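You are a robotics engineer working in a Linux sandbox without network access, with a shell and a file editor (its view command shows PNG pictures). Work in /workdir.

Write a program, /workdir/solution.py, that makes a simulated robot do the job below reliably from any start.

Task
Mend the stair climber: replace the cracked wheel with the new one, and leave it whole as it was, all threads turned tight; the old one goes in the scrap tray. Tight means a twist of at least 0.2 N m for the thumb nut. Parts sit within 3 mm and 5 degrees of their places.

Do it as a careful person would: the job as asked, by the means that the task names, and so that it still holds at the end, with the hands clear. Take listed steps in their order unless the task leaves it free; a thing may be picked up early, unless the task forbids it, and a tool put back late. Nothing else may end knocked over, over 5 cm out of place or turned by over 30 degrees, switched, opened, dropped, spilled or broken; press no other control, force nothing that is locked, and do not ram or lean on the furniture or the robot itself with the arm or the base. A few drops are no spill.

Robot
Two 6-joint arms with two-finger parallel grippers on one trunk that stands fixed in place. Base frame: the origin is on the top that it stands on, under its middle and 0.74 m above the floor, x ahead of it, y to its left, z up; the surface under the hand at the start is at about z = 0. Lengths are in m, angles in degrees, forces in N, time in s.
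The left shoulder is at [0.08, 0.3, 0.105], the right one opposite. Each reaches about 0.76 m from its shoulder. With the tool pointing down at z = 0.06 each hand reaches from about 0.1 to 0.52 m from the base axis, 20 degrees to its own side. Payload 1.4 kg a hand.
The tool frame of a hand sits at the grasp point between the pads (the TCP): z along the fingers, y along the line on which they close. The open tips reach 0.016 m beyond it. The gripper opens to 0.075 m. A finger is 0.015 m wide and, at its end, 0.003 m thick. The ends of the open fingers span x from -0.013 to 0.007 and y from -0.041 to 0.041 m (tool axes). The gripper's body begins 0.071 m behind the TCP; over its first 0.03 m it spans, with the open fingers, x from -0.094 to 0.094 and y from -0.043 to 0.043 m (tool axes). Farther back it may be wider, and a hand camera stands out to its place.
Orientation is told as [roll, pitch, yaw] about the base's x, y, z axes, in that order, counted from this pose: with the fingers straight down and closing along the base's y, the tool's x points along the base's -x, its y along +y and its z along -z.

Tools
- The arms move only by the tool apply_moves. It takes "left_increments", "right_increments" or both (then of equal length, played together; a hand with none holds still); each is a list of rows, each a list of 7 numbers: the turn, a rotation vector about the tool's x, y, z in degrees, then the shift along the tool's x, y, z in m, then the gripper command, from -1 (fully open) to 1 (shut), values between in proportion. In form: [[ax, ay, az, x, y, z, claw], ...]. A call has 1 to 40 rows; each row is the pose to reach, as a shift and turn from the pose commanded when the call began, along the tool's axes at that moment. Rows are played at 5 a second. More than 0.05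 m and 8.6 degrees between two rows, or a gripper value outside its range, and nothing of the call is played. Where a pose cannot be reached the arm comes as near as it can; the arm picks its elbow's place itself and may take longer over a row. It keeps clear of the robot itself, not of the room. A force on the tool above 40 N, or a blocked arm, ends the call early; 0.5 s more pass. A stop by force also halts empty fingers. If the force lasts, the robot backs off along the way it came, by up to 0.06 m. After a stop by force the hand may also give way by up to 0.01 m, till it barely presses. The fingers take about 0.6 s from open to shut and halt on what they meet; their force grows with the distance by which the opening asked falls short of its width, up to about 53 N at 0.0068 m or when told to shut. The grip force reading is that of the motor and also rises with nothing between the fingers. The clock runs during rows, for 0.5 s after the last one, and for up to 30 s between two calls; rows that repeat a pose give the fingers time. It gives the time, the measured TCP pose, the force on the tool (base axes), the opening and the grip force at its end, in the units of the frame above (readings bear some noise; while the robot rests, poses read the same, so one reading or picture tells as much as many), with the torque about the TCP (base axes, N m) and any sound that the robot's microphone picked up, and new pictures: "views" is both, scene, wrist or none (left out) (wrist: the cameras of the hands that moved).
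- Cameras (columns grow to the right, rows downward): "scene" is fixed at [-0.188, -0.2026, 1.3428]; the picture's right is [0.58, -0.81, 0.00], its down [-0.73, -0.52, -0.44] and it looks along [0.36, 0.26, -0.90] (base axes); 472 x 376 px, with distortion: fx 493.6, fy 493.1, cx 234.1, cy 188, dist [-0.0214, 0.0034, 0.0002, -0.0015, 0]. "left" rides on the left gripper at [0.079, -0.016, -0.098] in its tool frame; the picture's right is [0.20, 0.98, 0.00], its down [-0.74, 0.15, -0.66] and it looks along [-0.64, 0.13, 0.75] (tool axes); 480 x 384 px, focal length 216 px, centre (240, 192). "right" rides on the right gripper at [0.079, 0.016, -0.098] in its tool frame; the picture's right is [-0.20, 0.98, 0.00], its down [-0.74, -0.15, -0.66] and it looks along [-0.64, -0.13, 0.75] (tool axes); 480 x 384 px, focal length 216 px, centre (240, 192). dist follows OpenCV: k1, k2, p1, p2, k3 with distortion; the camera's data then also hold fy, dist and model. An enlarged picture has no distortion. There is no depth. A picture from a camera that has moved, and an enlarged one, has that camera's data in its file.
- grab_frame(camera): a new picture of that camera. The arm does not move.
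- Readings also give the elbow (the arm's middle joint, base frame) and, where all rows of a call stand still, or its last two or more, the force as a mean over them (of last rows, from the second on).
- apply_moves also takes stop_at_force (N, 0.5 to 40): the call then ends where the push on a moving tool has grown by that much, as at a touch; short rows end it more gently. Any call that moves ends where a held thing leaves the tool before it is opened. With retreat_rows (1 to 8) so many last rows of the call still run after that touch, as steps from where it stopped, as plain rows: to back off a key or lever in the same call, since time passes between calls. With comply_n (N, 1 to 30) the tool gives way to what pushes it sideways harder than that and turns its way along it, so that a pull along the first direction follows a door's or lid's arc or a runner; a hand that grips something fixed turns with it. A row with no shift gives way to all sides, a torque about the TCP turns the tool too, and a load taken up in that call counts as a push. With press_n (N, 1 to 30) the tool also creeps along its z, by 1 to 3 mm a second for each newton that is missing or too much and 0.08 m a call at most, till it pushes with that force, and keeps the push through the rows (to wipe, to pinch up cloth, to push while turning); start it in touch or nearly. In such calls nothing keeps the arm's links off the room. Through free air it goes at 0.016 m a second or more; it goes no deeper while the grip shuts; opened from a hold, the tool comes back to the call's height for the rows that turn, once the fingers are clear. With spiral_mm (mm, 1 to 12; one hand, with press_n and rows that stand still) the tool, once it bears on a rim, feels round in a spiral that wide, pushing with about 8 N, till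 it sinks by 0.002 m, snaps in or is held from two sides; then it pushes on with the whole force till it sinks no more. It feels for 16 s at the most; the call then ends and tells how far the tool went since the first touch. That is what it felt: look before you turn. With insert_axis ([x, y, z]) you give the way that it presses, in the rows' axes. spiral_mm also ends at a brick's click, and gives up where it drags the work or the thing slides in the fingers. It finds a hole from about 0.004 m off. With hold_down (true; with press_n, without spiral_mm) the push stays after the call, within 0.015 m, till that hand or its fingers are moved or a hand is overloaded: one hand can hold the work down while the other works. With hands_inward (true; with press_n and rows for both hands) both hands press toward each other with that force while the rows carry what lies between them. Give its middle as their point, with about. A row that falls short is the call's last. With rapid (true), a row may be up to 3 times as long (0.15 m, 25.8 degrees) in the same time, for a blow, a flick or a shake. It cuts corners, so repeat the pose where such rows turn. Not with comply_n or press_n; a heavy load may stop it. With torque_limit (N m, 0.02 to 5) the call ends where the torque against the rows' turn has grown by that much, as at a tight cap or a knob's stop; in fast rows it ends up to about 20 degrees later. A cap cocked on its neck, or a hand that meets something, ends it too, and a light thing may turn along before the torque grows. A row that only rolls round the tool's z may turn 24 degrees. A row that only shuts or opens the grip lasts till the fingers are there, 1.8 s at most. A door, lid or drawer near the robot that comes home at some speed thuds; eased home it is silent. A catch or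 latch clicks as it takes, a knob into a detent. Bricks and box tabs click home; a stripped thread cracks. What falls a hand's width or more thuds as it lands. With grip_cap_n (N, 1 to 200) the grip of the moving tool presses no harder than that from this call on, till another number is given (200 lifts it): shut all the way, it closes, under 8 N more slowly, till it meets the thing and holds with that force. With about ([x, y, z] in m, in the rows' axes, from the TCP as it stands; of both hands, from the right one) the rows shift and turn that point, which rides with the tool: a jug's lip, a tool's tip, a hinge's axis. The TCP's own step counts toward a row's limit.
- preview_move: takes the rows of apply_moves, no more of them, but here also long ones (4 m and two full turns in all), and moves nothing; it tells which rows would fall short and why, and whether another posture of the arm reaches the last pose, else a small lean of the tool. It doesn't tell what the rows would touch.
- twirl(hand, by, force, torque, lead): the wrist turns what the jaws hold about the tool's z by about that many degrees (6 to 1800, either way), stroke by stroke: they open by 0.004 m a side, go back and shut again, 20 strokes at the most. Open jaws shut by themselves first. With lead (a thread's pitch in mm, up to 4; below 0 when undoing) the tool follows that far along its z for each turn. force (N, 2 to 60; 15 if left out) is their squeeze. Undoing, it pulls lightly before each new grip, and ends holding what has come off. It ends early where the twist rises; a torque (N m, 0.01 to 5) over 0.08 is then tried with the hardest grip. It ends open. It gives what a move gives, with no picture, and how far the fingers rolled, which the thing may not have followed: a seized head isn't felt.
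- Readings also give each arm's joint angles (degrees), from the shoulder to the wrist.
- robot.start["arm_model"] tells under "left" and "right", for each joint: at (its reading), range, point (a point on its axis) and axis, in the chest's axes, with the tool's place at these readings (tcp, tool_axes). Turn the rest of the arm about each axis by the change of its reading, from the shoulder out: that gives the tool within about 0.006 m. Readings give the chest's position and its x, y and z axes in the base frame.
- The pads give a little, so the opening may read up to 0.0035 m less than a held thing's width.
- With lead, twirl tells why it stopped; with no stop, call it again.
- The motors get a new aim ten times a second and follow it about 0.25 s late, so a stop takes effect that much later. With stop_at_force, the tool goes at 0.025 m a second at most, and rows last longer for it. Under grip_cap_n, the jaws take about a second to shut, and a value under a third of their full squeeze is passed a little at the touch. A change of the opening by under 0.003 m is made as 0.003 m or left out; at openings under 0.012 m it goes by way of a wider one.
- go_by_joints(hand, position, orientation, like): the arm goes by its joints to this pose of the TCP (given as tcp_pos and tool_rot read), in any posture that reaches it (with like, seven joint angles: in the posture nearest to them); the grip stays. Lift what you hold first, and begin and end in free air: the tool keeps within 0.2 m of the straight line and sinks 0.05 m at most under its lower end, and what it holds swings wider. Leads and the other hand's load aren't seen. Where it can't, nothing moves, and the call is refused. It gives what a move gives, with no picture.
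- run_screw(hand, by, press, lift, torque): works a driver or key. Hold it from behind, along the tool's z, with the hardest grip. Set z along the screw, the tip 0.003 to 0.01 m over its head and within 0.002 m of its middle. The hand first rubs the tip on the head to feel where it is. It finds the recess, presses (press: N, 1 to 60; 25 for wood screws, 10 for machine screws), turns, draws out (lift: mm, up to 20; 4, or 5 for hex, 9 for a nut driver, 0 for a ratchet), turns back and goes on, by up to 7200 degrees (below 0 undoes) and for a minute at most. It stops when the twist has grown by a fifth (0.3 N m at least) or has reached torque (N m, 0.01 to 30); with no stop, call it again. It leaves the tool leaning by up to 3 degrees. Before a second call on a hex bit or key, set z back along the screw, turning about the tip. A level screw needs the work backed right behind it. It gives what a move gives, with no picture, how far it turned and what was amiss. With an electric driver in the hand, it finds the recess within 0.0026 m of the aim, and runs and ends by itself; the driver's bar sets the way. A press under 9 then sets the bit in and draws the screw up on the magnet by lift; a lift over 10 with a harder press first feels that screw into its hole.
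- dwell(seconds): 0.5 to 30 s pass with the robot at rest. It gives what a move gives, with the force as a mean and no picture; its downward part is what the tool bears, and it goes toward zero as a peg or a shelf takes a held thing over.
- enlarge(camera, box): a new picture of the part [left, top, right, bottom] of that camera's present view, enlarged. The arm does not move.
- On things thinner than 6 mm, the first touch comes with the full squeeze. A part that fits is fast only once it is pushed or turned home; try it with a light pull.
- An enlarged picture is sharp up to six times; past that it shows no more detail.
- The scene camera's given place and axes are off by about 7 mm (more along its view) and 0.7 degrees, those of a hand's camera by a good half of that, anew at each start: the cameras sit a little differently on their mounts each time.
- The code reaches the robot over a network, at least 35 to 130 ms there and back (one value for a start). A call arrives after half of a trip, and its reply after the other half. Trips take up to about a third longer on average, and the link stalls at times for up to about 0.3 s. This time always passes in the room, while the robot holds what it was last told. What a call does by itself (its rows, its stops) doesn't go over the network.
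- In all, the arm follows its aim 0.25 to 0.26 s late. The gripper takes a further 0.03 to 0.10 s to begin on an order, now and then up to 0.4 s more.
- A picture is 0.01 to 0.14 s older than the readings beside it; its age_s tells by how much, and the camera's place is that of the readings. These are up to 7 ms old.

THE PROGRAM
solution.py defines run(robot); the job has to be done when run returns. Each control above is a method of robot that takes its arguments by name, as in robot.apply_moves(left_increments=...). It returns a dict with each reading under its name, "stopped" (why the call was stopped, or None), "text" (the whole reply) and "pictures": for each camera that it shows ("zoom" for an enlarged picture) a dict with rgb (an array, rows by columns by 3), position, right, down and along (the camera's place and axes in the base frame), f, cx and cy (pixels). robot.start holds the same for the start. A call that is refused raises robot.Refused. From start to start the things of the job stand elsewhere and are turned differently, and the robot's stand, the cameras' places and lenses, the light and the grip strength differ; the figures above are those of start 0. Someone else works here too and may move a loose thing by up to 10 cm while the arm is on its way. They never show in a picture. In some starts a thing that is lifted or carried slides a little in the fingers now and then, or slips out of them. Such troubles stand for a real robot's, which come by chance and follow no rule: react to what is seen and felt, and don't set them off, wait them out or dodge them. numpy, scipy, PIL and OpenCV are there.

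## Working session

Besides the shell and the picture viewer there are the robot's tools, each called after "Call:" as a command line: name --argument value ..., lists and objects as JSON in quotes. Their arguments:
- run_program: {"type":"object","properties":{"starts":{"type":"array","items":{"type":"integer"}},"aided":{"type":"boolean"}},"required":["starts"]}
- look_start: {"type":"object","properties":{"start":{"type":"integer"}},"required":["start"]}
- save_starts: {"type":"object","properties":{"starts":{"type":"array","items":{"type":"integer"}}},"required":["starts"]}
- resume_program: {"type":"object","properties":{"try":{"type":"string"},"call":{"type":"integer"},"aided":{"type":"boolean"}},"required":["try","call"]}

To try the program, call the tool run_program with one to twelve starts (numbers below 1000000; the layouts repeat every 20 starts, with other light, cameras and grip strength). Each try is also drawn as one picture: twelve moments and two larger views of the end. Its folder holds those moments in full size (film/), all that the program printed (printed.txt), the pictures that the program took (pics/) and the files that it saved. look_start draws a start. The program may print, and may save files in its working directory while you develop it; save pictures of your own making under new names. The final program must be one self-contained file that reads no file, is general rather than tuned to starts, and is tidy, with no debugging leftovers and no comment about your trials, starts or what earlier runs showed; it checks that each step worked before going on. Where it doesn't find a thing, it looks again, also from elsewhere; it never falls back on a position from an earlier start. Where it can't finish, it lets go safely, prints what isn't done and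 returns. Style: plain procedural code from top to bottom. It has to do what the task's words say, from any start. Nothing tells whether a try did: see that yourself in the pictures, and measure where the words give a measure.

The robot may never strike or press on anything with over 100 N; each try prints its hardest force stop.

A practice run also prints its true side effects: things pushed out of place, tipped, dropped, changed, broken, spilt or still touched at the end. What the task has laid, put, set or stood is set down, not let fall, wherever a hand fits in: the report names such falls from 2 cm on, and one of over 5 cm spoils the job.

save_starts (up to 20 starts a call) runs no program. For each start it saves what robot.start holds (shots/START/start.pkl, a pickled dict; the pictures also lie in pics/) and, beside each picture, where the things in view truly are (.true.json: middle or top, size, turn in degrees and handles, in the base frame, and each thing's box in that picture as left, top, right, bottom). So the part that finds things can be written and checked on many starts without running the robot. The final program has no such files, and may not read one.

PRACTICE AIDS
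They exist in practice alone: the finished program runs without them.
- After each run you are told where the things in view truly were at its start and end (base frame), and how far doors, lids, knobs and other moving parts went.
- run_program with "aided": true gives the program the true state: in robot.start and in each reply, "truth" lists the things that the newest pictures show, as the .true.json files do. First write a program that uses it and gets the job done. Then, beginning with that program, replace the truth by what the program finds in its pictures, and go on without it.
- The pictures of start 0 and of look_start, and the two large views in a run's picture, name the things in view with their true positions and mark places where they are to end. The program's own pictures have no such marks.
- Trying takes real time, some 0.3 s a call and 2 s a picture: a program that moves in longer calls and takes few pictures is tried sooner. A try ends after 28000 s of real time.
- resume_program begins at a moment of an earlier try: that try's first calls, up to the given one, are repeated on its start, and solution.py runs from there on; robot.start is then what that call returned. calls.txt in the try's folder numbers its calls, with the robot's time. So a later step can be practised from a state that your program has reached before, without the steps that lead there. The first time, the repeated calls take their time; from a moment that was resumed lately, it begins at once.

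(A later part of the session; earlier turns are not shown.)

```bash
cd /workdir && cat src/e_sense.py src/h_nuts.py src/i_job.py
```

```text
# ---------------------------------------------------------------- looking

def around(T, radius, foot, top):
    return carry(T, np.vstack([circle(UP * z, radius, 0, 12)[:, :3] for z in (foot, top)]))


def enlarged(robot, camera, whole, points):
    """A new picture of that part of a camera's view in which these points lie, or of all of it."""
    low, high = np.zeros(2), np.array(whole["open"].shape[::-1], float)
    if points is not None:
        pixels = np.clip(project(whole, points), low, high)
        size = np.clip((np.ptp(pixels, axis=0) / high).max() * 1.1, 0.18, 1) * high
        low = np.clip((pixels.min(0) + pixels.max(0) - size) / 2, low, high - size)
        high = low + size
    reply = robot.enlarge(camera=camera, box=[int(round(v)) for v in (*low, *high)])
    return make_view(reply["pictures"]["zoom"], whole["camera"])


def scene_view(job, points=None):
    return enlarged(job["robot"], "scene", job["scene"], points)


def hand_view(arm, points=None):
    """A view from the hand's camera with the fingers masked."""
    view = enlarged(arm["robot"], arm["side"], dict(arm["lens"], camera=tool(arm) @ arm["mount"]), points)
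    if arm["calibrated"]:
        view = covered(view, [carry(tool(arm), hull) for hull in finger_hulls(arm["opening"])], 0.0012)
    return view


def past_load(arm, view):
    """The view with what the hand holds masked too."""
    if not arm["held"]:
        return view
    return covered(view, [hull_of(solid) for solid in solids_of(arm["held"]["kind"], tool(arm) @ arm["grasp"])], 0.0015)


def calibrate_camera(arm):
    """Finds how the camera sits on the hand from where it sees the fingertips."""
    grip(arm, 0.05)
    outline, T = finger_outline(arm["opening"]), tool(arm)
    view = hand_view(arm, around(T, 0.042, -0.025, 0.02))
    seen, support = best_fit(view, lambda eye: outline, T, [0.005] * 3 + [0.4] * 3, 0.012, 0.85)
    if support > 0.7:
        arm["mount"], arm["calibrated"] = inverse(seen) @ view["camera"], True
    return arm["calibrated"]


def offsets_for(arm, climber, seen):
    """The joint offsets at which the climber, seen at one pose, would be seen at the other."""
    return solve(arm, climber @ inverse(seen) @ tool(arm), arm["q"]) - arm["q"]


def align(arm, job):
    """Corrects the arm's offsets by a look at the climber."""
    view = past_load(arm, hand_view(arm, around(job["climber"], 0.095, 0.02, 0.07)))
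    for shift, angle, span in ((0.004, 1.5, 0.008), (0.012, 4, 0.025), (0.02, 5, 0.05)):
        seen, support = best_fit(view, lambda eye: climber_outline(eye, job), job["climber"],
                                 [shift] * 3 + [angle] * 3, span, 0.65)
        if support > 0.5:
            arm["offset"] = offsets_for(arm, job["climber"], seen)
            return True
    return False


def recognise_climber(view, job):
    """The whole climber's pose in a view that is only roughly placed, or None."""
    for star in find_stars(view, job["climber"][:2, 3], 0.08, PLATE_SEAT)[:2]:
        plate, _ = best_fit(view, plate_outline, star, [0.012] * 3 + [4] * 3, 0.006, 0.75)
        fits = [best_fit(view, lambda eye: climber_outline(eye, job), plate @ level(-UP * PLATE_SEAT, 120 * k),
                         [0.006] * 3 + [3] * 3, 0.0, 0.7) for k in range(3)]
        seen, support = max(fits, key=lambda fit: fit[1])
        if support > 0.6:
            return seen
    return None


def tyre_brightness(view, job, climber, wheel):
    tyre = placed(circle(UP * 0.029, 0.0335, 0, 60), wheel["seat"])
    points = carry(climber, in_sight(tyre, carry(inverse(climber), view["camera"][:3, 3]), climber_solids(job))[:, :3])
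    points = points[is_open(view, project(view, points))]
    return np.median(colour_at(view, points).mean(1)) if len(points) > 8 else np.nan


def survey_climber(arm, job):
    """Measures the climber's place and tells the cracked wheel, with its pale worn tyre, from the black ones."""
    view = hand_view(arm, around(job["climber"], 0.12, 0.02, 0.07))
    seen = recognise_climber(view, job)
    if seen is None:
        return False

    def offsets(place):
        return offsets_for(arm, level((*place[:2], 0), place[2]), seen)

    # Of the level places on the bench, take the one that needs the least joint offsets.
    place, steps = np.array([*seen[:2, 3], heading(seen)]), np.diag([0.001, 0.001, 0.2])
    slopes = np.array([offsets(place + step) - offsets(place) for step in steps]).T
    place = place - steps @ np.linalg.lstsq(slopes, offsets(place), rcond=None)[0]
    job["climber"], arm["offset"] = level((*place[:2], 0), place[2]), offsets(place)
    tyres = np.array([tyre_brightness(view, job, seen, wheel) for wheel in job["wheels"]])
    if np.isnan(tyres).any() or tyres.max() < 1.4 * np.median(tyres):
        return False
    job["cracked"] = job["wheels"][int(np.argmax(tyres))]
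    job["cracked"]["name"] = "cracked wheel"
    return True


def spread_of(kind, shift, tilt):
    spin = {"nut": 12, "plate": 8, "tray": 8, "wheel": 0.1}[kind]
    return [shift, shift, 0.004, 1.5, 1.5, spin] if kind == "tray" else [shift] * 3 + [tilt, tilt, spin]


def fit_part(view, kind, guess, shift, span):
    """The pose of a loose or held part near the guess, or None."""
    shape, spread = LOOSE_OUTLINES[kind], spread_of(kind, shift, 1.5)
    seen, support = best_fit(view, shape, guess, spread, span, 0.7)
    if kind == "nut" and support < 0.85:
        overturned, backing = best_fit(view, shape, seen @ pose(UP * NUT["height"], DOWN), spread, 0.004, 0.7)
        if backing > support + 0.1:
            seen, support = overturned, backing
    return seen if support > 0.5 else None


def fit_fallen(view, kind, guess):
    """Yields (support, pose) for each way in which a part may lie near the guess."""
    mark = pose(UP * KINDS[kind]["mark"])
    for tilt, yaw in [(0, 0)] + [(tilt, yaw) for tilt in KINDS[kind]["tilts"] for yaw in range(0, 360, 45)]:
        tilted = guess @ mark @ pose(rotation=turn(np.radians(tilt) * toward(yaw))) @ inverse(mark)
        spread = spread_of(kind, 0.012, 12 if tilt % 180 else 1.5)
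        seen, support = fit_pose(view, LOOSE_OUTLINES[kind], tilted, spread, 0.4 * KINDS[kind]["radius"], shown=0.75)
        yield support - 0.05 * bool(tilt % 90), seen


def view_of(arm, kind, T, margin):
    return past_load(arm, hand_view(arm, around(T, KINDS[kind]["radius"] + margin, 0, KINDS[kind]["height"])))


def see(arm, job, part):
    """Measures where a part is from the hand above it. False if it isn't where it was thought to be."""
    if part["place"] == "climber":
        part["pose"] = job["climber"] @ part["seat"]
        return align(arm, job)
    span = max(0.018, 0.35 * KINDS[part["kind"]]["radius"])
    seen = fit_part(view_of(arm, part["kind"], part["pose"], span), part["kind"], part["pose"], span / 3, span)
    if seen is not None:
        part["pose"] = seen
    return seen is not None


def see_grasp(arm):
    """Measures how the held part sits in the fingers."""
    kind, guess = arm["held"]["kind"], tool(arm) @ arm["grasp"]
    view = hand_view(arm, around(guess, KINDS[kind]["radius"] + 0.004, 0, KINDS[kind]["height"]))
    seen = fit_part(view, kind, guess, 0.003, 0.006)
    if seen is not None:
        arm["grasp"] = inverse(tool(arm)) @ seen
    return seen is not None


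def nut_height(arm, job, nut, guess):
    """How far a nut on its stud stands over its seat, or None if it isn't seen there."""
    T = raised(job["climber"] @ nut["seat"], guess)
    view = hand_view(arm, around(T, 0.018, 0, 0.015))
    seen, support = best_fit(view, ring_outline, T, [0.0002, 0.0002, 0.003, 0.1, 0.1, 0.1], 0.0, 0.7)
    return seen[2, 3] - NUT_SEAT if support > 0.5 else None
# ---------------------------------------------------------------- the thumb nuts
# A nut is turned in strokes of the wrist: to a higher yaw undoes it, to a lower one does it up.

def grip_point(job, nut):
    """Where the TCP is when the fingers hold the nut on its seat."""
    return (job["climber"] @ nut["seat"])[:3, 3] + UP * KINDS["nut"]["grip"]


def stroke_ends(arm, point):
    """The lowest and the highest yaw that the wrist can give the hand at this point."""
    facing, ends = bearing(arm, point), []
    for side in (-1, 1):
        angles = [angle for angle in range(116, 40, -2)
                  if room(arm, joints_for(arm, hand_down(point + UP * 0.02, facing + side * angle))) > 5]
        if not angles:
            raise Trouble("a nut is out of the arm's reach")
        ends.append(facing + side * angles[0])
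    return ends


def swing(arm, axis, yaw, heights, pace=20, centre=False, **options):
    """Rolls the hand to a yaw round an upright axis, aiming the TCP through these heights."""
    T = tool(arm)
    first = roll(arm, T)
    off_axis, count, path = (T[:3, 3] - axis) * [1, 1, 0], int(abs(yaw - first) / pace) + 1, [arm["q"]]
    for share in np.arange(1, count + 1) / count:
        angle = share * (yaw - first)
        point = np.r_[axis[:2], np.interp(share, np.linspace(0, 1, len(heights)), heights)]
        point += carry(level((0, 0, 0), angle), off_axis) * (1 - share * centre)
        path.append(eased(arm, hand_down(point, first + angle), path[-1]))
    return follow(arm, path[1:], free=centre, rapid=pace > 7, **options)


def swing_back(arm, job, nut, yaw, height):
    """Opens the fingers and rolls them back round the nut, clear over the plate, for a new stroke."""
    goal = hand_down(grip_point(job, nut) + UP * height, yaw)
    swing(arm, goal[:3, 3], yaw, goal[2, 3] + np.array([0.006, 0.006, 0.006, 0.005, 0.001]), centre=True,
          opening=KINDS["nut"]["width"] + FINGER_ROOM)
    align(arm, job)
    if (abs(carry(inverse(goal), tool(arm)[:3, 3])) > [0.0035, 0.005, 0.0035]).any():
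        move(arm, raised(tool(arm), 0.018), 0.006, free=False)
        come_round(arm, job, nut, goal)


def come_round(arm, job, nut, goal):
    """Brings the open fingers down round a nut on its stud."""
    travel(arm, job, raised(goal, 0.022), KINDS["nut"]["width"] + FINGER_ROOM)
    if not (see(arm, job, nut) and straddle(arm, job, nut, goal)):
        raise Trouble("the fingers don't get round a nut")


def undo(arm, job, nut):
    """Unscrews a nut, pulling lightly, till it comes away in the fingers."""
    point = grip_point(job, nut)
    low, high = stroke_ends(arm, point)
    come_round(arm, job, nut, hand_down(point, low))
    nut["seated"], height = False, 0.0
    for _ in range(24):
        z, before = point[2] + height, tool(arm)[2, 3]
        swing(arm, point, high, (z, z + 0.006), opening=0.0)
        if arm["opening"] < KINDS["nut"]["width"] - 0.004:
            raise Trouble("a nut has left its stud")
        if tool(arm)[2, 3] - before > 0.003:
            before = tool(arm)[2, 3]
            move(arm, raised(tool(arm), 0.01), 0.004, free=False)
            if tool(arm)[2, 3] - before > 0.005:
                nut["pose"] = level(tool(arm)[:3, 3] - UP * KINDS["nut"]["grip"], heading(tool(arm)) + 15)
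                hold(arm, nut)
                see_grasp(arm)
                return
        height = min(height + THREAD_PITCH * (high - low) / 360, THREAD_LENGTH)
        swing_back(arm, job, nut, low, height)
    raise Trouble("a nut doesn't come off")


def start_thread(arm, job):
    """Sets the held nut on its stud and turns it till it holds against a light pull."""
    nut = arm["held"]
    point = grip_point(job, nut)
    low, high = stroke_ends(arm, point)
    for _ in range(10):
        straighten(arm, job, ASKEW)
        goal = line_up(arm, job, STUD_TOP + 0.003 - NUT_SEAT, high, 0.00045)
        z = goal[2, 3] + THREAD_LENGTH
        sink(arm, tool(arm)[2, 3] - z + 0.004)
        align(arm, job)
        if tool(arm)[2, 3] < z + 0.0018:
            swing(arm, point, low, (z - 0.004, z - 0.004), pace=10)
            before = tool(arm)[2, 3]
            move(arm, raised(tool(arm), 0.008), 0.004, free=False)
            if tool(arm)[2, 3] - before < 0.003:
                let_go(arm, "climber")
                return
        move(arm, raised(tool(arm), 0.01), 0.004, free=False)
        see_grasp(arm)
    raise Trouble("a nut doesn't catch its thread")


def twist(arm):
    return arm["reply"][arm["side"] + "_moment"][2]


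def wring(arm, point, low, torque):
    """Turns a nut that bears on its seat in small steps. True once the wrist feels this torque."""
    for _ in range(12):
        yaw = roll(arm, tool(arm)) - 8
        if yaw < low:
            break
        swing(arm, point, yaw, [tool(arm)[2, 3]], pace=4)
        if twist(arm) > torque:
            return True
    return False


def tighten(arm, job, nut):
    """Runs a started nut down and turns it tight. False if it binds or stays above its seat."""
    point = grip_point(job, nut)
    low, high = stroke_ends(arm, point)
    height, friction, tight = THREAD_LENGTH - THREAD_PITCH * (high - low) / 360, [0.05], False
    for _ in range(18):
        swing_back(arm, job, nut, high, height)
        seen = nut_height(arm, job, nut, height)
        height = max(0.0, height if seen is None else seen)
        stroke = THREAD_PITCH * (high - low) / 360
        brisk = seen is not None and height > stroke + 0.0003
        heights = point[2] + np.array([height, max(0.0, height - stroke)])
        if swing(arm, point, low, heights, pace=20 if brisk else 6, opening=0.0, torque_limit=0.3):
            tight = wring(arm, point, low, TIGHT + min(np.median(friction), 0.2))
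            if tight:
                break
        else:
            friction.append(twist(arm))
            height = heights[1] - point[2]
    relax(arm)
    grip(arm, KINDS["nut"]["width"] + FINGER_ROOM)
    align(arm, job)
    seen = nut_height(arm, job, nut, 0.0)
    move(arm, raised(tool(arm), 0.025), 0.008, free=False)
    nut["seated"] = tight and (height if seen is None else seen) < 0.0015
    return nut["seated"]


def screw_on(arm, job, nut):
    for _ in range(3):
        with_part(arm, job, nut, lambda: start_thread(arm, job))
        if tighten(arm, job, nut):
            return
    raise Trouble("a nut doesn't go tight on its seat")
# ---------------------------------------------------------------- the job

def make_part(name, kind, seat=None, place="climber"):
    return {"name": name, "kind": kind, "seat": seat, "place": place, "seated": True, "pose": None, "spot": None}


def make_job(robot):
    job = {"robot": robot, "arms": [make_arm(robot, side) for side in ("left", "right")],
           "scene": make_view(robot.start["pictures"]["scene"]), "blocked": [], "cracked": None,
           "wheels": [make_part("wheel", "wheel", pose(axle + UP * WHEEL_SEAT)) for axle in AXLES],
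           "nuts": [make_part("nut", "nut", pose(axle + UP * NUT_SEAT)) for axle in AXLES],
           "plate": make_part("plate", "plate", pose(UP * PLATE_SEAT)),
           "spare": make_part("new wheel", "wheel", place="bench"),
           "tray": make_part("scrap tray", "tray", place="bench")}
    job["parts"] = job["wheels"] + job["nuts"] + [job["plate"], job["spare"], job["tray"]]
    return job


def wake(arm):
    """Lifts the hand off its rest and calibrates its camera, against another background if need be."""
    start = tool(arm)
    for angle in (0, 35, -35, 70):
        move(arm, spun(raised(start, 0.03), angle))
        if calibrate_camera(arm):
            return
    raise Trouble("the camera doesn't see the fingers")


def retire(arm, job):
    """Takes the hand back to where it began, clear of everything."""
    move(arm, raised(tool(arm), 0.02), 0.01, free=False)
    travel(arm, job, raised(forward(arm, arm["rest"] + arm["offset"])[0], 0.03))


def survey(job):
    """Finds the climber and measures it with the nearer hand. Returns that arm."""
    stars = find_stars(job["scene"], (0.3, 0.0), 0.45, PLATE_SEAT)
    if not stars:
        raise Trouble("the climber can't be seen")
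    sighted = stars[0][:3, 3] * [1, 1, 0]
    job["climber"] = level(sighted, heading(stars[0]))
    arm = min(job["arms"], key=lambda arm: stretch(arm, sighted))
    wake(arm)
    for back, angle in ((0.02, 0), (0.03, 45), (0.03, -45), (0.05, 0), (0.0, 90)):
        facing = bearing(arm, sighted) + angle
        travel(arm, job, hand_down(job["climber"][:3, 3] - back * toward(facing) + UP * 0.15, facing))
        if survey_climber(arm, job):
            break
    else:
        raise Trouble("the climber's cracked wheel can't be made out")
    # The scene camera is off by much the same for everything on the bench.
    job["scene"]["camera"] = pose(job["climber"][:3, 3] - sighted) @ job["scene"]["camera"]
    job["spare"]["seat"] = job["cracked"]["seat"]
    return arm


def survey_bench(arm, job):
    """Finds the new wheel, the tray, and bare spots for the parts that come off."""
    spare, centre = job["spare"], job["climber"][:2, 3]

    def sighted(thing, half, least):
        rated = [entry for view in scenes for entry in rated_sightings(view, job, thing, centre, half)]
        return max(rated + [(least, None)], key=lambda entry: entry[0])[1]

    scenes, closer = [scene_view(job), job["scene"]], [hand_view(arm)]
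    spare["pose"] = sighted(spare, 0.35, 0.5)
    spare["pose"] = next(search(arm, job, spare), None)
    if spare["pose"] is None:
        raise Trouble("the new wheel can't be found")
    scenes.append(scene_view(job))
    closer.append(hand_view(arm))
    job["tray"]["pose"] = sighted(job["tray"], 0.55, 0.0)
    job["grid"] = ground_grid(centre, 0.36, 0.01)
    job["bare"] = np.any([bare_bench(view, job["grid"])[0] for view in scenes + closer], axis=0)
    for part in [job["plate"]] + job["nuts"]:
        part["spot"] = choose_spot([arm], job, part)


def change_arms(old, new, job):
    """Takes one hand away and brings in the other, setting its offsets by the climber."""
    if new is old:
        return
    retire(old, job)
    if not new["calibrated"]:
        wake(new)
    centre = job["climber"][:3, 3]
    facing, back = bearing(new, centre), max(0.02, stretch(new, centre) - 0.38)
    for angle in (0, 30, -30):
        travel(new, job, hand_down(centre - back * toward(facing) + UP * 0.15, facing + angle))
        if align(new, job):
            return


def discard(arm, job):
    """Gets the cracked wheel into the tray, with the other arm if this one doesn't get there."""
    wheel, tray = job["cracked"], job["tray"]
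    seat = job["climber"] @ wheel["seat"]
    if reaches_tray(arm, job) or any(stretch(other, seat[:3, 3]) > 0.39 for other in job["arms"]):
        with_part(arm, job, wheel, lambda: scrap(arm, job))
    if wheel["place"] != "tray" and tray["pose"] is not None:
        nearer = min(job["arms"], key=lambda other: stretch(other, tray["pose"][:3, 3]))
        change_arms(arm, nearer, job)
        with_part(nearer, job, wheel, lambda: scrap(nearer, job))
        change_arms(nearer, arm, job)


def mend(job):
    arm = survey(job)
    survey_bench(arm, job)
    for part in job["nuts"] + [job["plate"]]:
        with_part(arm, job, part, lambda: park(arm, job, [arm]))
    discard(arm, job)
    for part in (job["spare"], job["plate"]):
        with_part(arm, job, part, lambda: put_on(arm, job))
    for nut in job["nuts"]:
        screw_on(arm, job, nut)
    retire(arm, job)


def stand_down(arm, job):
    """Sets down what the hand holds and takes the hand away."""
    try:
        if arm["held"]:
            park(arm, job, [arm])
        grip(arm, max(arm["opening"], KINDS["plate"]["width"] + FINGER_ROOM))
        retire(arm, job)
    except (Trouble, Slipped, job["robot"].Refused) as trouble:
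        print("The", arm["side"], "hand couldn't be taken away:", trouble)


def not_done(job):
    checks = [(job["cracked"] is not None and job["cracked"]["place"] == "tray", "the cracked wheel isn't in the tray"),
              (job["spare"]["place"] == "climber", "the new wheel isn't on"),
              (job["plate"]["place"] == "climber", "the plate isn't back on"),
              (all(nut["seated"] for nut in job["nuts"]), "not all nuts are tight")]
    return [text for done, text in checks if not done]


def run(robot):
    job = make_job(robot)
    try:
        mend(job)
    except (Trouble, Slipped, robot.Refused) as trouble:
        print("Stopped:", trouble)
        for arm in job["arms"]:
            if arm["calibrated"]:
                stand_down(arm, job)
    print("Not done: " + "; ".join(not_done(job)) if not_done(job) else "The stair climber is mended.")
```

```bash
cd /workdir && cat src/b_shapes.py src/c_vision.py
```

```text
# ---------------------------------------------------------------- outlines of the parts
# An outline is an array with a row for each point: place, tangent, outward normal, channel.
# Solids are upright cylinders: x, y, radius, foot, top.

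def circle(centre, radius, channel, count):
    angle = (np.arange(count) + 0.5) * 2 * np.pi / count
    out = np.c_[np.cos(angle), np.sin(angle), np.zeros(count)]
    return np.c_[centre + radius * out, np.cross(UP, out), out, np.full(count, channel)]


def segment(a, b, channel, count, out=None):
    a, b = np.asarray(a, float), np.asarray(b, float)
    along = unit(b - a)
    out = np.cross(along, UP) if out is None else out
    share = (np.arange(count)[:, None] + 0.5) / count
    return np.c_[a + share * (b - a), np.tile(np.r_[along, out, channel], (count, 1))]


def silhouette(profile, sides, eye, channel):
    """The outline of the convex body that a profile of (radius, height) sweeps round the z axis."""
    points = np.array([toward(360 * k / sides) * radius + UP * height for radius, height in profile for k in range(sides)])
    middle = points.mean(0)
    axes = np.linalg.svd([middle - eye])[2]
    local = (points - eye) @ axes.T
    flat = local[:, 1:] / np.abs(local[:, :1])
    ring = ConvexHull(flat).vertices
    ring = np.r_[ring, ring[0]]
    run = np.r_[0, np.cumsum(np.linalg.norm(np.diff(flat[ring], axis=0), axis=1))]
    stations = (np.arange(40) + 0.5) * run[-1] / 40
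    before, at, after = (np.column_stack([np.interp(stations + shift * run[-1], run, points[ring, k], period=run[-1])
                                          for k in range(3)]) for shift in (-0.01, 0, 0.01))
    return np.c_[at, unit(after - before), unit(at - middle), np.full(len(at), channel)]


def placed(outline, T):
    R = T[:3, :3].T
    return np.c_[carry(T, outline[:, :3]), outline[:, 3:6] @ R, outline[:, 6:9] @ R, outline[:, 9]]


def with_walls(outline, eye, foot):
    """Where a wall faces the eye, the silhouette runs along its foot."""
    facing = ((eye - outline[:, :3]) * outline[:, 6:9]).sum(1) > 0
    outline = outline.copy()
    outline[facing, 2] = foot
    return outline


def in_sight(outline, eye, solids):
    """The points of an outline that no solid hides from the eye."""
    if not len(solids):
        return outline
    solids = np.asarray(solids)
    points, rays = outline[:, None, :3], (eye - outline[:, :3])[:, None]
    enter = np.clip((solids[:, 3] - points[..., 2]) / rays[..., 2], 0, 1)
    leave = np.clip((solids[:, 4] - points[..., 2]) / rays[..., 2], 0, 1)
    offset = solids[:, :2] - points[..., :2]
    share = (offset * rays[..., :2]).sum(-1) / ((rays[..., :2] ** 2).sum(-1) + 1e-12)
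    gap = np.linalg.norm(offset - np.clip(share, enter, leave)[..., None] * rays[..., :2], axis=-1)
    hidden = (gap < solids[:, 2]) & (solids[:, 4] > points[..., 2] + 0.0015)
    return outline[~hidden.any(1)]


def solids_of(kind, T):
    x, y, foot = T[:3, 3]
    if lean(T) > 8:
        radius, height = KINDS[kind]["radius"], KINDS[kind]["height"]
        x, y, z = carry(T, UP * height / 2)
        half = abs(T[2, 2]) * height / 2 + np.hypot(*T[:2, 2]) * radius
        return [[x, y, np.hypot(radius, height / 2), z - half, z + half]]
    if kind == "nut":
        return [[x, y, 0.0137, foot, foot + 0.015]]
    if kind == "wheel":
        return [[x, y, 0.039, foot + 0.008, foot + 0.030], [x, y, 0.013, foot, foot + 0.040]]
    if kind == "tray":
        return [[*point[:2], 0.008, foot, foot + TRAY["rim"]] for point in carry(T, tray_outline(UP)[:, :3])]
    arms = [[*carry(T, axle * t)[:2], 0.0235 - 0.009 * t, foot, foot + 0.005]
            for axle in AXLES for t in np.linspace(0.15, 1, 6)]
    return arms + [[x, y, 0.016, foot, foot + 0.027]]


def star_outline(top):
    corner, side = toward(-60) * STAR["corner"] + UP * top, np.array([AXLE_CIRCLE, -STAR["side"], top])
    mirror = np.array([1, -1, 1])
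    end = circle(AXLES[0] + UP * top, STAR["end"], TEAL, 24)
    arm = np.vstack([segment(corner, side, TEAL, 12), end[end[:, 6] > 0.2],
                     segment(side * mirror, corner * mirror, TEAL, 12)])
    return np.vstack([placed(arm, level((0, 0, 0), 120 * k)) for k in range(3)])


def plate_outline(eye):
    rim = in_sight(with_walls(star_outline(STAR["top"]), eye, STAR["foot"]), eye, [[0, 0, 0.016, 0, STAR["boss"]]])
    return np.vstack([rim, circle(UP * STAR["boss"], STAR["hole"], DARK, 20)])


def rim_outline(eye):
    return in_sight(circle(UP * WHEEL["rim height"], WHEEL["rim"], LIGHT, 48), eye, [[0, 0, 0.013, 0, WHEEL["hub"]]])


def wheel_outline(eye):
    return np.vstack([rim_outline(eye), circle(UP * WHEEL["hub"], WHEEL["bore"], DARK, 16), silhouette(TYRE, 36, eye, GREY)])


def ring_outline(eye):
    """The nut's brass ring, on the face that is turned to the eye."""
    return circle(UP * NUT["height"], NUT["ring"], WARM, 24) if eye[2] > 0 else circle(0, NUT["lower ring"], WARM, 24)


def nut_outline(eye):
    """The brass ring and the silhouette of the twelve lobes."""
    steepness = abs(unit(eye)[2])
    if steepness < 0.45:
        return np.vstack([silhouette(NUT_BODY, 12, eye, DARK)] + [ring_outline(eye)] * bool(steepness > 0.3))
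    near, far = (NUT["top"], NUT["foot"]) if eye[2] > 0 else (NUT["foot"], NUT["top"])
    lobes = circle(UP * near, 1.0, DARK, 96)
    angle = np.arctan2(lobes[:, 1], lobes[:, 0])[:, None]
    along, out = lobes[:, 3:6].copy(), lobes[:, 6:9].copy()
    slope = -12 * NUT["lobe"] * np.sin(12 * angle) / NUT["radius"]
    lobes[:, :2] *= NUT["radius"] + NUT["lobe"] * np.cos(12 * angle)
    lobes[:, 3:9] = np.c_[along + slope * out, out - slope * along]
    facing = out[:, :2] @ eye[:2] - NUT["radius"]
    lobes[facing > 0, 2] = far
    return np.vstack([ring_outline(eye), lobes[abs(facing) > 0.45 * np.hypot(*eye[:2])]])


def tray_outline(eye):
    x, y = TRAY["length"] / 2, TRAY["width"] / 2
    corners = np.array([(-x, -y, TRAY["rim"]), (x, -y, TRAY["rim"]), (x, y, TRAY["rim"]), (-x, y, TRAY["rim"])])
    return with_walls(np.vstack([segment(corners[k - 1], corners[k], RED, 24)[2:-2] for k in range(4)]), eye, 0.0)


LOOSE_OUTLINES = {"nut": nut_outline, "wheel": wheel_outline, "plate": plate_outline, "tray": tray_outline}
MOUNTED_OUTLINES = {"nut": ring_outline, "wheel": rim_outline, "plate": plate_outline}


def mounted(job):
    return [part for part in job["parts"] if part["place"] == "climber"]


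def climber_solids(job, but=None):
    studs = [[*axle[:2], 0.005, 0.02, STUD_TOP] for axle in AXLES]
    return studs + [solid for part in mounted(job) if part is not but for solid in solids_of(part["kind"], part["seat"])]


def board_outline():
    corners = [(BOARD[end], side * BOARD["side"], BOARD["top"])
               for end, side in (("back", -1), ("front", -1), ("front", 1), ("back", 1))]
    return np.vstack([segment(corners[k - 1], corners[k], WOOD, 20) for k in range(4)])


def board_solids():
    """The board under the climber, with the bolt at each side that fixes it to the bench."""
    middle = (BOARD["back"] + BOARD["front"]) / 2
    rim = [[*(row[:2] - 0.008 * row[6:8]), 0.009, 0, BOARD["top"]] for row in board_outline()]
    return rim + [[middle, 0, 0.075, 0, 0.025]] + [[middle, side * 0.097, 0.007, 0, 0.008] for side in (-1, 1)]


def climber_outline(eye, job):
    """The outline of the board and of the parts that sit in their seats now."""
    base = with_walls(board_outline(), eye, BOARD["foot"])
    if job["plate"]["place"] != "climber":
        star = with_walls(star_outline(STAR["top"]), eye, STAR["foot"])
        base = np.vstack([base, placed(star, pose(UP * STAR["lower"]))])
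    pieces = [in_sight(base, eye, climber_solids(job))]
    for part in mounted(job):
        if part["seated"]:
            own = MOUNTED_OUTLINES[part["kind"]](carry(inverse(part["seat"]), eye))
            pieces.append(in_sight(placed(own, part["seat"]), eye, climber_solids(job, but=part)))
    return np.vstack(pieces)


def finger_outline(opening):
    """The silhouette of the fingertips, in the tool's frame."""
    parts = []
    for side in (1, -1):
        def at(x, thick, z):
            return np.array([x, side * (opening / 2 + thick), z])
        outward = np.array([0.0, side, 0.0])
        parts += [segment(at(0.0057, 0.0031, 0.0143), at(0.0057, 0.0072, -0.008), DARK, 14, outward),
                  segment(at(0.0057, 0.0088, -0.0135), at(0.0057, 0.0135, -0.025), DARK, 8, outward),
                  segment(at(0.0057, 0.0012, 0.0167), at(0.0057, 0.0023, 0.0167), DARK, 5, UP),
                  segment(at(0.0045, 0, 0.016), at(-0.0042, 0, 0.016), DARK, 8, -outward)]
    return np.vstack(parts)


def finger_hulls(opening):
    """Convex pieces that make up the fingers and their rail, in the tool's frame."""
    sections = [(0.017, -0.006, 0.003), (-0.010, -0.025, 0.008), (-0.054, -0.05, 0.026), (-0.08, -0.09, 0.03)]
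    hulls = []
    for side in (1, -1):
        slices = [[(x, side * (opening / 2 + t), z) for x in (0.006, back) for t in (0, thick)]
                  for z, back, thick in sections]
        hulls += [np.array(a + b) for a, b in zip(slices, slices[1:])]
    hulls.append(np.array([(x, y, z) for x in (-0.09, -0.004) for y in (-0.06, 0.06) for z in (-0.058, -0.09)]))
    return hulls


def hull_of(solid):
    x, y, radius, foot, top = solid
    return np.vstack([circle(np.array([x, y, z]), radius * 1.04, 0, 12)[:, :3] for z in (foot, top)])


def hand_points(opening):
    """Points over the underside of the fingers, the gripper's body and the camera, in the tool's frame."""
    fingers = np.vstack([hull[:4] + share * (hull[4:] - hull[:4]) for hull in finger_hulls(opening)[:-1] for share in (0, 0.5)])
    fingers[fingers[:, 0] < 0, 0] -= 0.007
    body = [(x, y, -0.058 if x < 0 else -0.071) for x in np.linspace(-0.094, 0.094, 9) for y in (-0.05, -0.02, 0.02, 0.05)]
    return np.vstack([fingers, body])
# ---------------------------------------------------------------- pictures

def make_view(picture, camera=None):
    """A picture with its channels; camera is its pose, if not the one that it came with."""
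    rgb = cv2.GaussianBlur(np.asarray(picture["rgb"], np.float32), (0, 0), 0.8)
    r, g, b = rgb.transpose(2, 0, 1)
    light = (r + g + b) / 3
    return {"rgb": rgb, "channels": np.stack([light, -light, (g + b) / 2 - r, r - b, r, 200 * (r - g) / (r + 20), b - 1.7 * r]),
            "camera": camera_pose(picture) if camera is None else camera,
            "f": picture["f"], "centre": np.array([picture["cx"], picture["cy"]]) - 0.5,
            "k1": picture["dist"][0] if "dist" in picture else 0.0,
            "open": np.ones(light.shape, np.uint8)}


def camera_pose(picture):
    axes = np.array([picture["right"], picture["down"], picture["along"]], float).T
    return pose(picture["position"], Rotation.from_matrix(axes).as_matrix())


def project(view, points):
    local = (np.asarray(points) - view["camera"][:3, 3]) @ view["camera"][:3, :3]
    flat = local[..., :2] / np.maximum(local[..., 2:], 1e-3)
    if view["k1"]:
        flat = flat * (1 + view["k1"] * np.minimum((flat ** 2).sum(-1, keepdims=True), 1.0))
    return view["centre"] + view["f"] * flat


def covered(view, hulls, margin):
    """The view without what these convex bodies hide."""
    mask = view["open"].copy()
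    for hull in hulls:
        corners = cv2.convexHull(np.clip(project(view, hull), -5000, 5000).astype(np.int32))
        cv2.fillConvexPoly(mask, corners, 0)
        cv2.polylines(mask, [corners], True, 0, max(1, int(2 * margin * view["f"] / 0.12)))
    return dict(view, open=mask)


def is_open(view, pixels):
    height, width = view["open"].shape
    u, v = np.round(pixels).astype(int).T
    inside = (u > 3) & (u < width - 4) & (v > 3) & (v < height - 4)
    return inside & (view["open"][np.clip(v, 0, height - 1), np.clip(u, 0, width - 1)] > 0)


def trace(view, shape, T):
    """The shape's outline as the view shows it: points, pixels, normals in the picture, channels."""
    outline = placed(shape(carry(inverse(T), view["camera"][:3, 3])), T)
    outline = outline[is_open(view, project(view, outline[:, :3]))]
    points = outline[:, :3]
    pixels = project(view, points)
    along = project(view, points + 1e-4 * outline[:, 3:6]) - pixels
    normals = np.c_[along[:, 1], -along[:, 0]] / (np.linalg.norm(along, axis=1, keepdims=True) + 1e-12)
    outward = project(view, points + 1e-4 * outline[:, 6:9]) - pixels
    return points, pixels, normals * np.sign((outward * normals).sum(1, keepdims=True)), outline[:, 9]


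def edge_offsets(view, pixels, normals, channels, reach):
    """How far along each normal the picture's edge lies, and whether there is one."""
    steps = np.arange(-reach - 2, reach + 3)
    sideways = np.array([-1.5, 0, 1.5])[:, None] * normals[:, None, None, ::-1] * [1, -1]
    grid = pixels[:, None, None] + steps[:, None, None] * normals[:, None, None] + sideways
    layer = np.broadcast_to(channels[:, None, None], grid.shape[:3])
    profile = map_coordinates(view["channels"], [layer, grid[..., 1], grid[..., 0]], order=1, mode="nearest").mean(2)
    fall = (profile[:, :-2] - profile[:, 2:]) / 2
    best = 1 + np.argmax(fall[:, 1:-1] * np.exp(-0.5 * (steps[2:-2] / reach) ** 2), axis=1)
    before, peak, after = (fall[np.arange(len(best)), best + k] for k in (-1, 0, 1))
    offset = steps[1:-1][best] + 0.5 * (before - after) / np.minimum(before - 2 * peak + after, -1e-6)
    return offset, (peak > 2.5) & (peak >= before) & (peak >= after)


def slide_to_edges(view, shape, T, span):
    """Shifts the pose across the view, by up to span (m), to where the outline meets most edges."""
    _, pixels, normals, channels = trace(view, shape, T)
    if len(pixels) < 10:
        return T
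    depth = (T[:3, 3] - view["camera"][:3, 3]) @ view["camera"][:3, 2]
    scale = view["f"] / depth
    step = max(1.5, span * scale / 16)
    soft = np.stack([cv2.GaussianBlur(c, (0, 0), 0.6 * step) for c in view["channels"]])
    line = np.arange(-16, 17) * step
    line = line[abs(line) <= span * scale + 0.01]
    shifts = np.stack(np.meshgrid(line, line), -1).reshape(-1, 2)
    height, width = view["open"].shape

    def level_at(offset):
        at = np.round(pixels + offset * normals + shifts[:, None]).astype(int)
        return soft[channels.astype(int), np.clip(at[..., 1], 0, height - 1), np.clip(at[..., 0], 0, width - 1)]

    best = shifts[np.argmax(np.tanh((level_at(-step) - level_at(step)) / 20).mean(1))]
    return pose(view["camera"][:3, :2] @ best / scale) @ T


def fit_pose(view, shape, guess, spread, span, shown=0.4):
    """Fits a shape's pose to the edges in the view.

    spread is how far the guess may be off: three lengths (m) and three angles (degrees), in the
    shape's axes. Returns the pose and its support: the share of the outline in view
    that lies on edges, counted as if at least the share given by shown were in view.
    """
    axes, camera = np.kron(np.eye(2), guess[:3, :3]), view["camera"]
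    prior = axes @ np.diag(1 / np.r_[spread[:3], np.radians(spread[3:])] ** 2) @ axes.T
    T = slide_to_edges(view, shape, guess, span) if span else guess
    widths = [0.01, 0.007, 0.005, 0.0035, 0.0025, 0.0016, 0.001, 0.0007, 0.0005, 0.0005]
    for width in [w for w in widths if w <= max(0.0035, 0.6 * max(spread[:3]))]:
        points, pixels, normals, channels = trace(view, shape, T)
        if len(points) < 8:
            return guess, 0.0
        depth = (points - camera[:3, 3]) @ camera[:3, 2]
        reach = int(np.clip(round(width * view["f"] / np.median(depth)), 2, 200))
        offsets, found = edge_offsets(view, pixels, normals, channels, reach)
        inward = -(normals * (pixels - view["centre"])).sum(1) / view["f"]
        slope = np.c_[normals, inward] @ camera[:3, :3].T * (view["f"] / depth)[:, None]
        rows, offsets, step = np.c_[slope, np.cross(points - T[:3, 3], slope)][found], offsets[found], np.zeros(6)
        for _ in range(4):
            left = offsets - rows @ step
            weight = (abs(left) < reach) / (reach ** 2 / 4 + 4 * left ** 2)
            step = np.linalg.solve(rows.T @ (rows * weight[:, None]) + prior,
                                   rows.T @ (weight * offsets) + prior @ difference(guess, T))
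        T = nudged(T, step)
    whole = len(shape(carry(inverse(T), camera[:3, 3])))
    return T, float((abs(offsets - rows @ step) < reach / 2).sum() / max(len(points), shown * whole))


def best_fit(view, shape, guess, spread, span, enough):
    """Fits from the guess and, till the support is enough, from guesses around it: pose, support."""
    axes = np.kron(np.eye(2), guess[:3, :3])
    size = np.r_[spread[:3], np.radians(spread[3:])]
    changes = [np.zeros(6)] + [sign * np.eye(6)[k] for k in (2, 3, 4, 5) for sign in (1, -1)]
    best = (guess, 0.0)
    for change in changes:
        T, support = fit_pose(view, shape, nudged(guess, axes @ (0.7 * change * size)), spread, span)
        if support > best[1]:
            best = (T, support)
        if support > enough:
            break
    return best


# ---------------------------------------------------------------- finding things on the bench

def ground_grid(centre, half, pitch):
    line = np.arange(-half, half + pitch / 2, pitch)
    return np.stack(np.meshgrid(centre[0] + line, centre[1] + line, indexing="ij"), -1)


def from_above(view, grid, height):
    """The picture laid onto a level plane, and where on it the picture shows something."""
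    points = np.concatenate([grid, np.full(grid.shape[:2] + (1,), height)], -1)
    pixels = np.clip(project(view, points), -1e4, 1e4).astype(np.float32)
    rgb = cv2.remap(view["rgb"], pixels[..., 0], pixels[..., 1], cv2.INTER_LINEAR)
    shown = cv2.remap(view["open"], pixels[..., 0], pixels[..., 1], cv2.INTER_NEAREST) > 0
    ahead = (points - view["camera"][:3, 3]) @ view["camera"][:3, 2] > 0.02
    return rgb, shown & ahead


def colour_at(view, points):
    pixels = project(view, points)
    return np.stack([map_coordinates(view["rgb"][..., k], pixels.T[::-1], order=1, mode="nearest")
                     for k in range(3)], -1)


def tealness(rgb):
    return ((rgb[..., 1] + rgb[..., 2]) / 2 - rgb[..., 0]) / (rgb.mean(-1) + 15)


def redness(rgb):
    return (rgb[..., 0] - rgb[..., 1] - np.abs(rgb[..., 1] - rgb[..., 2])) / (rgb[..., 0] + 20)


def peaks(score, grid, gap, least):
    """The best places of a score map, best first, as cells of the grid."""
    score, found = score.copy(), []
    while len(found) < 8 and score.max() > least:
        cell = np.unravel_index(np.argmax(score), score.shape)
        found.append(cell)
        score[np.linalg.norm(grid - grid[cell], axis=-1) < gap] = -np.inf
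    return found


def find_stars(view, centre, half, foot):
    """Where a star plate with its foot at this height may lie, best first."""
    pitch = 0.002
    grid = ground_grid(centre, half, pitch)
    rgb, shown = from_above(view, grid, foot + 0.005)
    teal = (np.clip((tealness(rgb) - 0.15) / 0.2, 0, 1) * shown).astype(np.float32)
    scores, yaws = [], np.arange(-60, 60, 4)
    for yaw in yaws:
        corners = carry(level((0, 0, 0), yaw), star_outline(0)[:, :3])[:, 1::-1]
        inside = cv2.fillPoly(np.zeros((85, 85), np.float32), [np.round(corners / pitch + 42).astype(np.int32)], 1)
        around = cv2.dilate(inside, np.ones((11, 11))) - inside
        scores.append(cv2.filter2D(teal, -1, inside / inside.sum() - around / around.sum(),
                                   borderType=cv2.BORDER_CONSTANT))
    best = np.argmax(scores, axis=0)
    return [level((*grid[cell], foot), yaws[best[cell]]) for cell in peaks(np.max(scores, axis=0), grid, 0.06, 0.4)]


def find_rings(view, centre, half, height, light, dark, channel, least):
    """Where the picture is lighter at one radius than at another all round, best first."""
    pitch = min(abs(light - dark) / 4, 0.002)
    grid = ground_grid(centre, half, pitch)
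    rgb, shown = from_above(view, grid, height)
    value = np.log(10 + (rgb[..., 0] if channel == WARM else rgb.mean(-1)))
    contrasts = []
    for angle in np.arange(16) * np.pi / 8:
        shifts = [-np.round(np.array([np.cos(angle), np.sin(angle)]) * r / pitch).astype(int) for r in (light, dark)]
        both = np.roll(shown, shifts[0], (0, 1)) & np.roll(shown, shifts[1], (0, 1))
        contrasts.append(both * np.clip(np.roll(value, shifts[0], (0, 1)) - np.roll(value, shifts[1], (0, 1)), -1, 0.9))
    score = np.sort(contrasts, axis=0)[2:10].mean(0)
    return [level((*grid[cell], 0)) for cell in peaks(score, grid, 2 * max(light, dark), least)]


def find_tray(view, centre, half):
    """The middle of the largest patch of red, if that is large enough."""
    pitch = 0.003
    grid = ground_grid(centre, half, pitch)
    rgb, shown = from_above(view, grid, 0.025)
    red = cv2.morphologyEx(((redness(rgb) > 0.3) & shown).astype(np.uint8), cv2.MORPH_OPEN, np.ones((3, 3)))
    count, labels, stats, _ = cv2.connectedComponentsWithStats(red)
    if count < 2 or stats[1:, cv2.CC_STAT_AREA].max() * pitch ** 2 < 0.002:
        return []
    cells = grid[labels == 1 + np.argmax(stats[1:, cv2.CC_STAT_AREA])]
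    middle, (width, length), angle = cv2.minAreaRect(cells.astype(np.float32))
    return [level((*middle, 0), angle + (90 if length > width else 0) + across) for across in (0, 90)]


def find_parts(view, kind, centre, half, foot):
    """Where a thing of this kind may lie with its foot at about this height, best first."""
    if kind == "tray":
        return find_tray(view, centre, half)
    if kind == "plate":
        return find_stars(view, centre, half, foot)
    # A wheel shows its rim within the tyre and the bore in its hub, a nut its brass ring and its dark body.
    rings = {"wheel": [(0.03, 0.024, 0.032, LIGHT, 0.4), (0.04, 0.009, 0.002, WARM, 0.45)],
             "nut": [(0.015, 0.0044, 0.009, WARM, 0.3), (0.01, 0.021, 0.003, LIGHT, 0.55)]}[kind]
    return [raised(T, foot) for height, *ring in rings for T in find_rings(view, centre, half, foot + height, *ring)]


def bare_bench(view, grid):
    """Where the view shows the bench's own colour, and where it shows anything at all."""
    rgb, shown = from_above(view, grid, 0.0)
    light = rgb.mean(-1) + 1
    hue = rgb / light[..., None]
    warm = shown & (hue[..., 0] - hue[..., 2] > 0.08) & (redness(rgb) < 0.1)
    if warm.sum() < 20:
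        return np.zeros_like(shown), shown
    like = np.linalg.norm(hue - np.median(hue[warm], axis=0), axis=-1) < 0.085
    return shown & like & (light > 0.45 * np.median(light[warm])), shown
```

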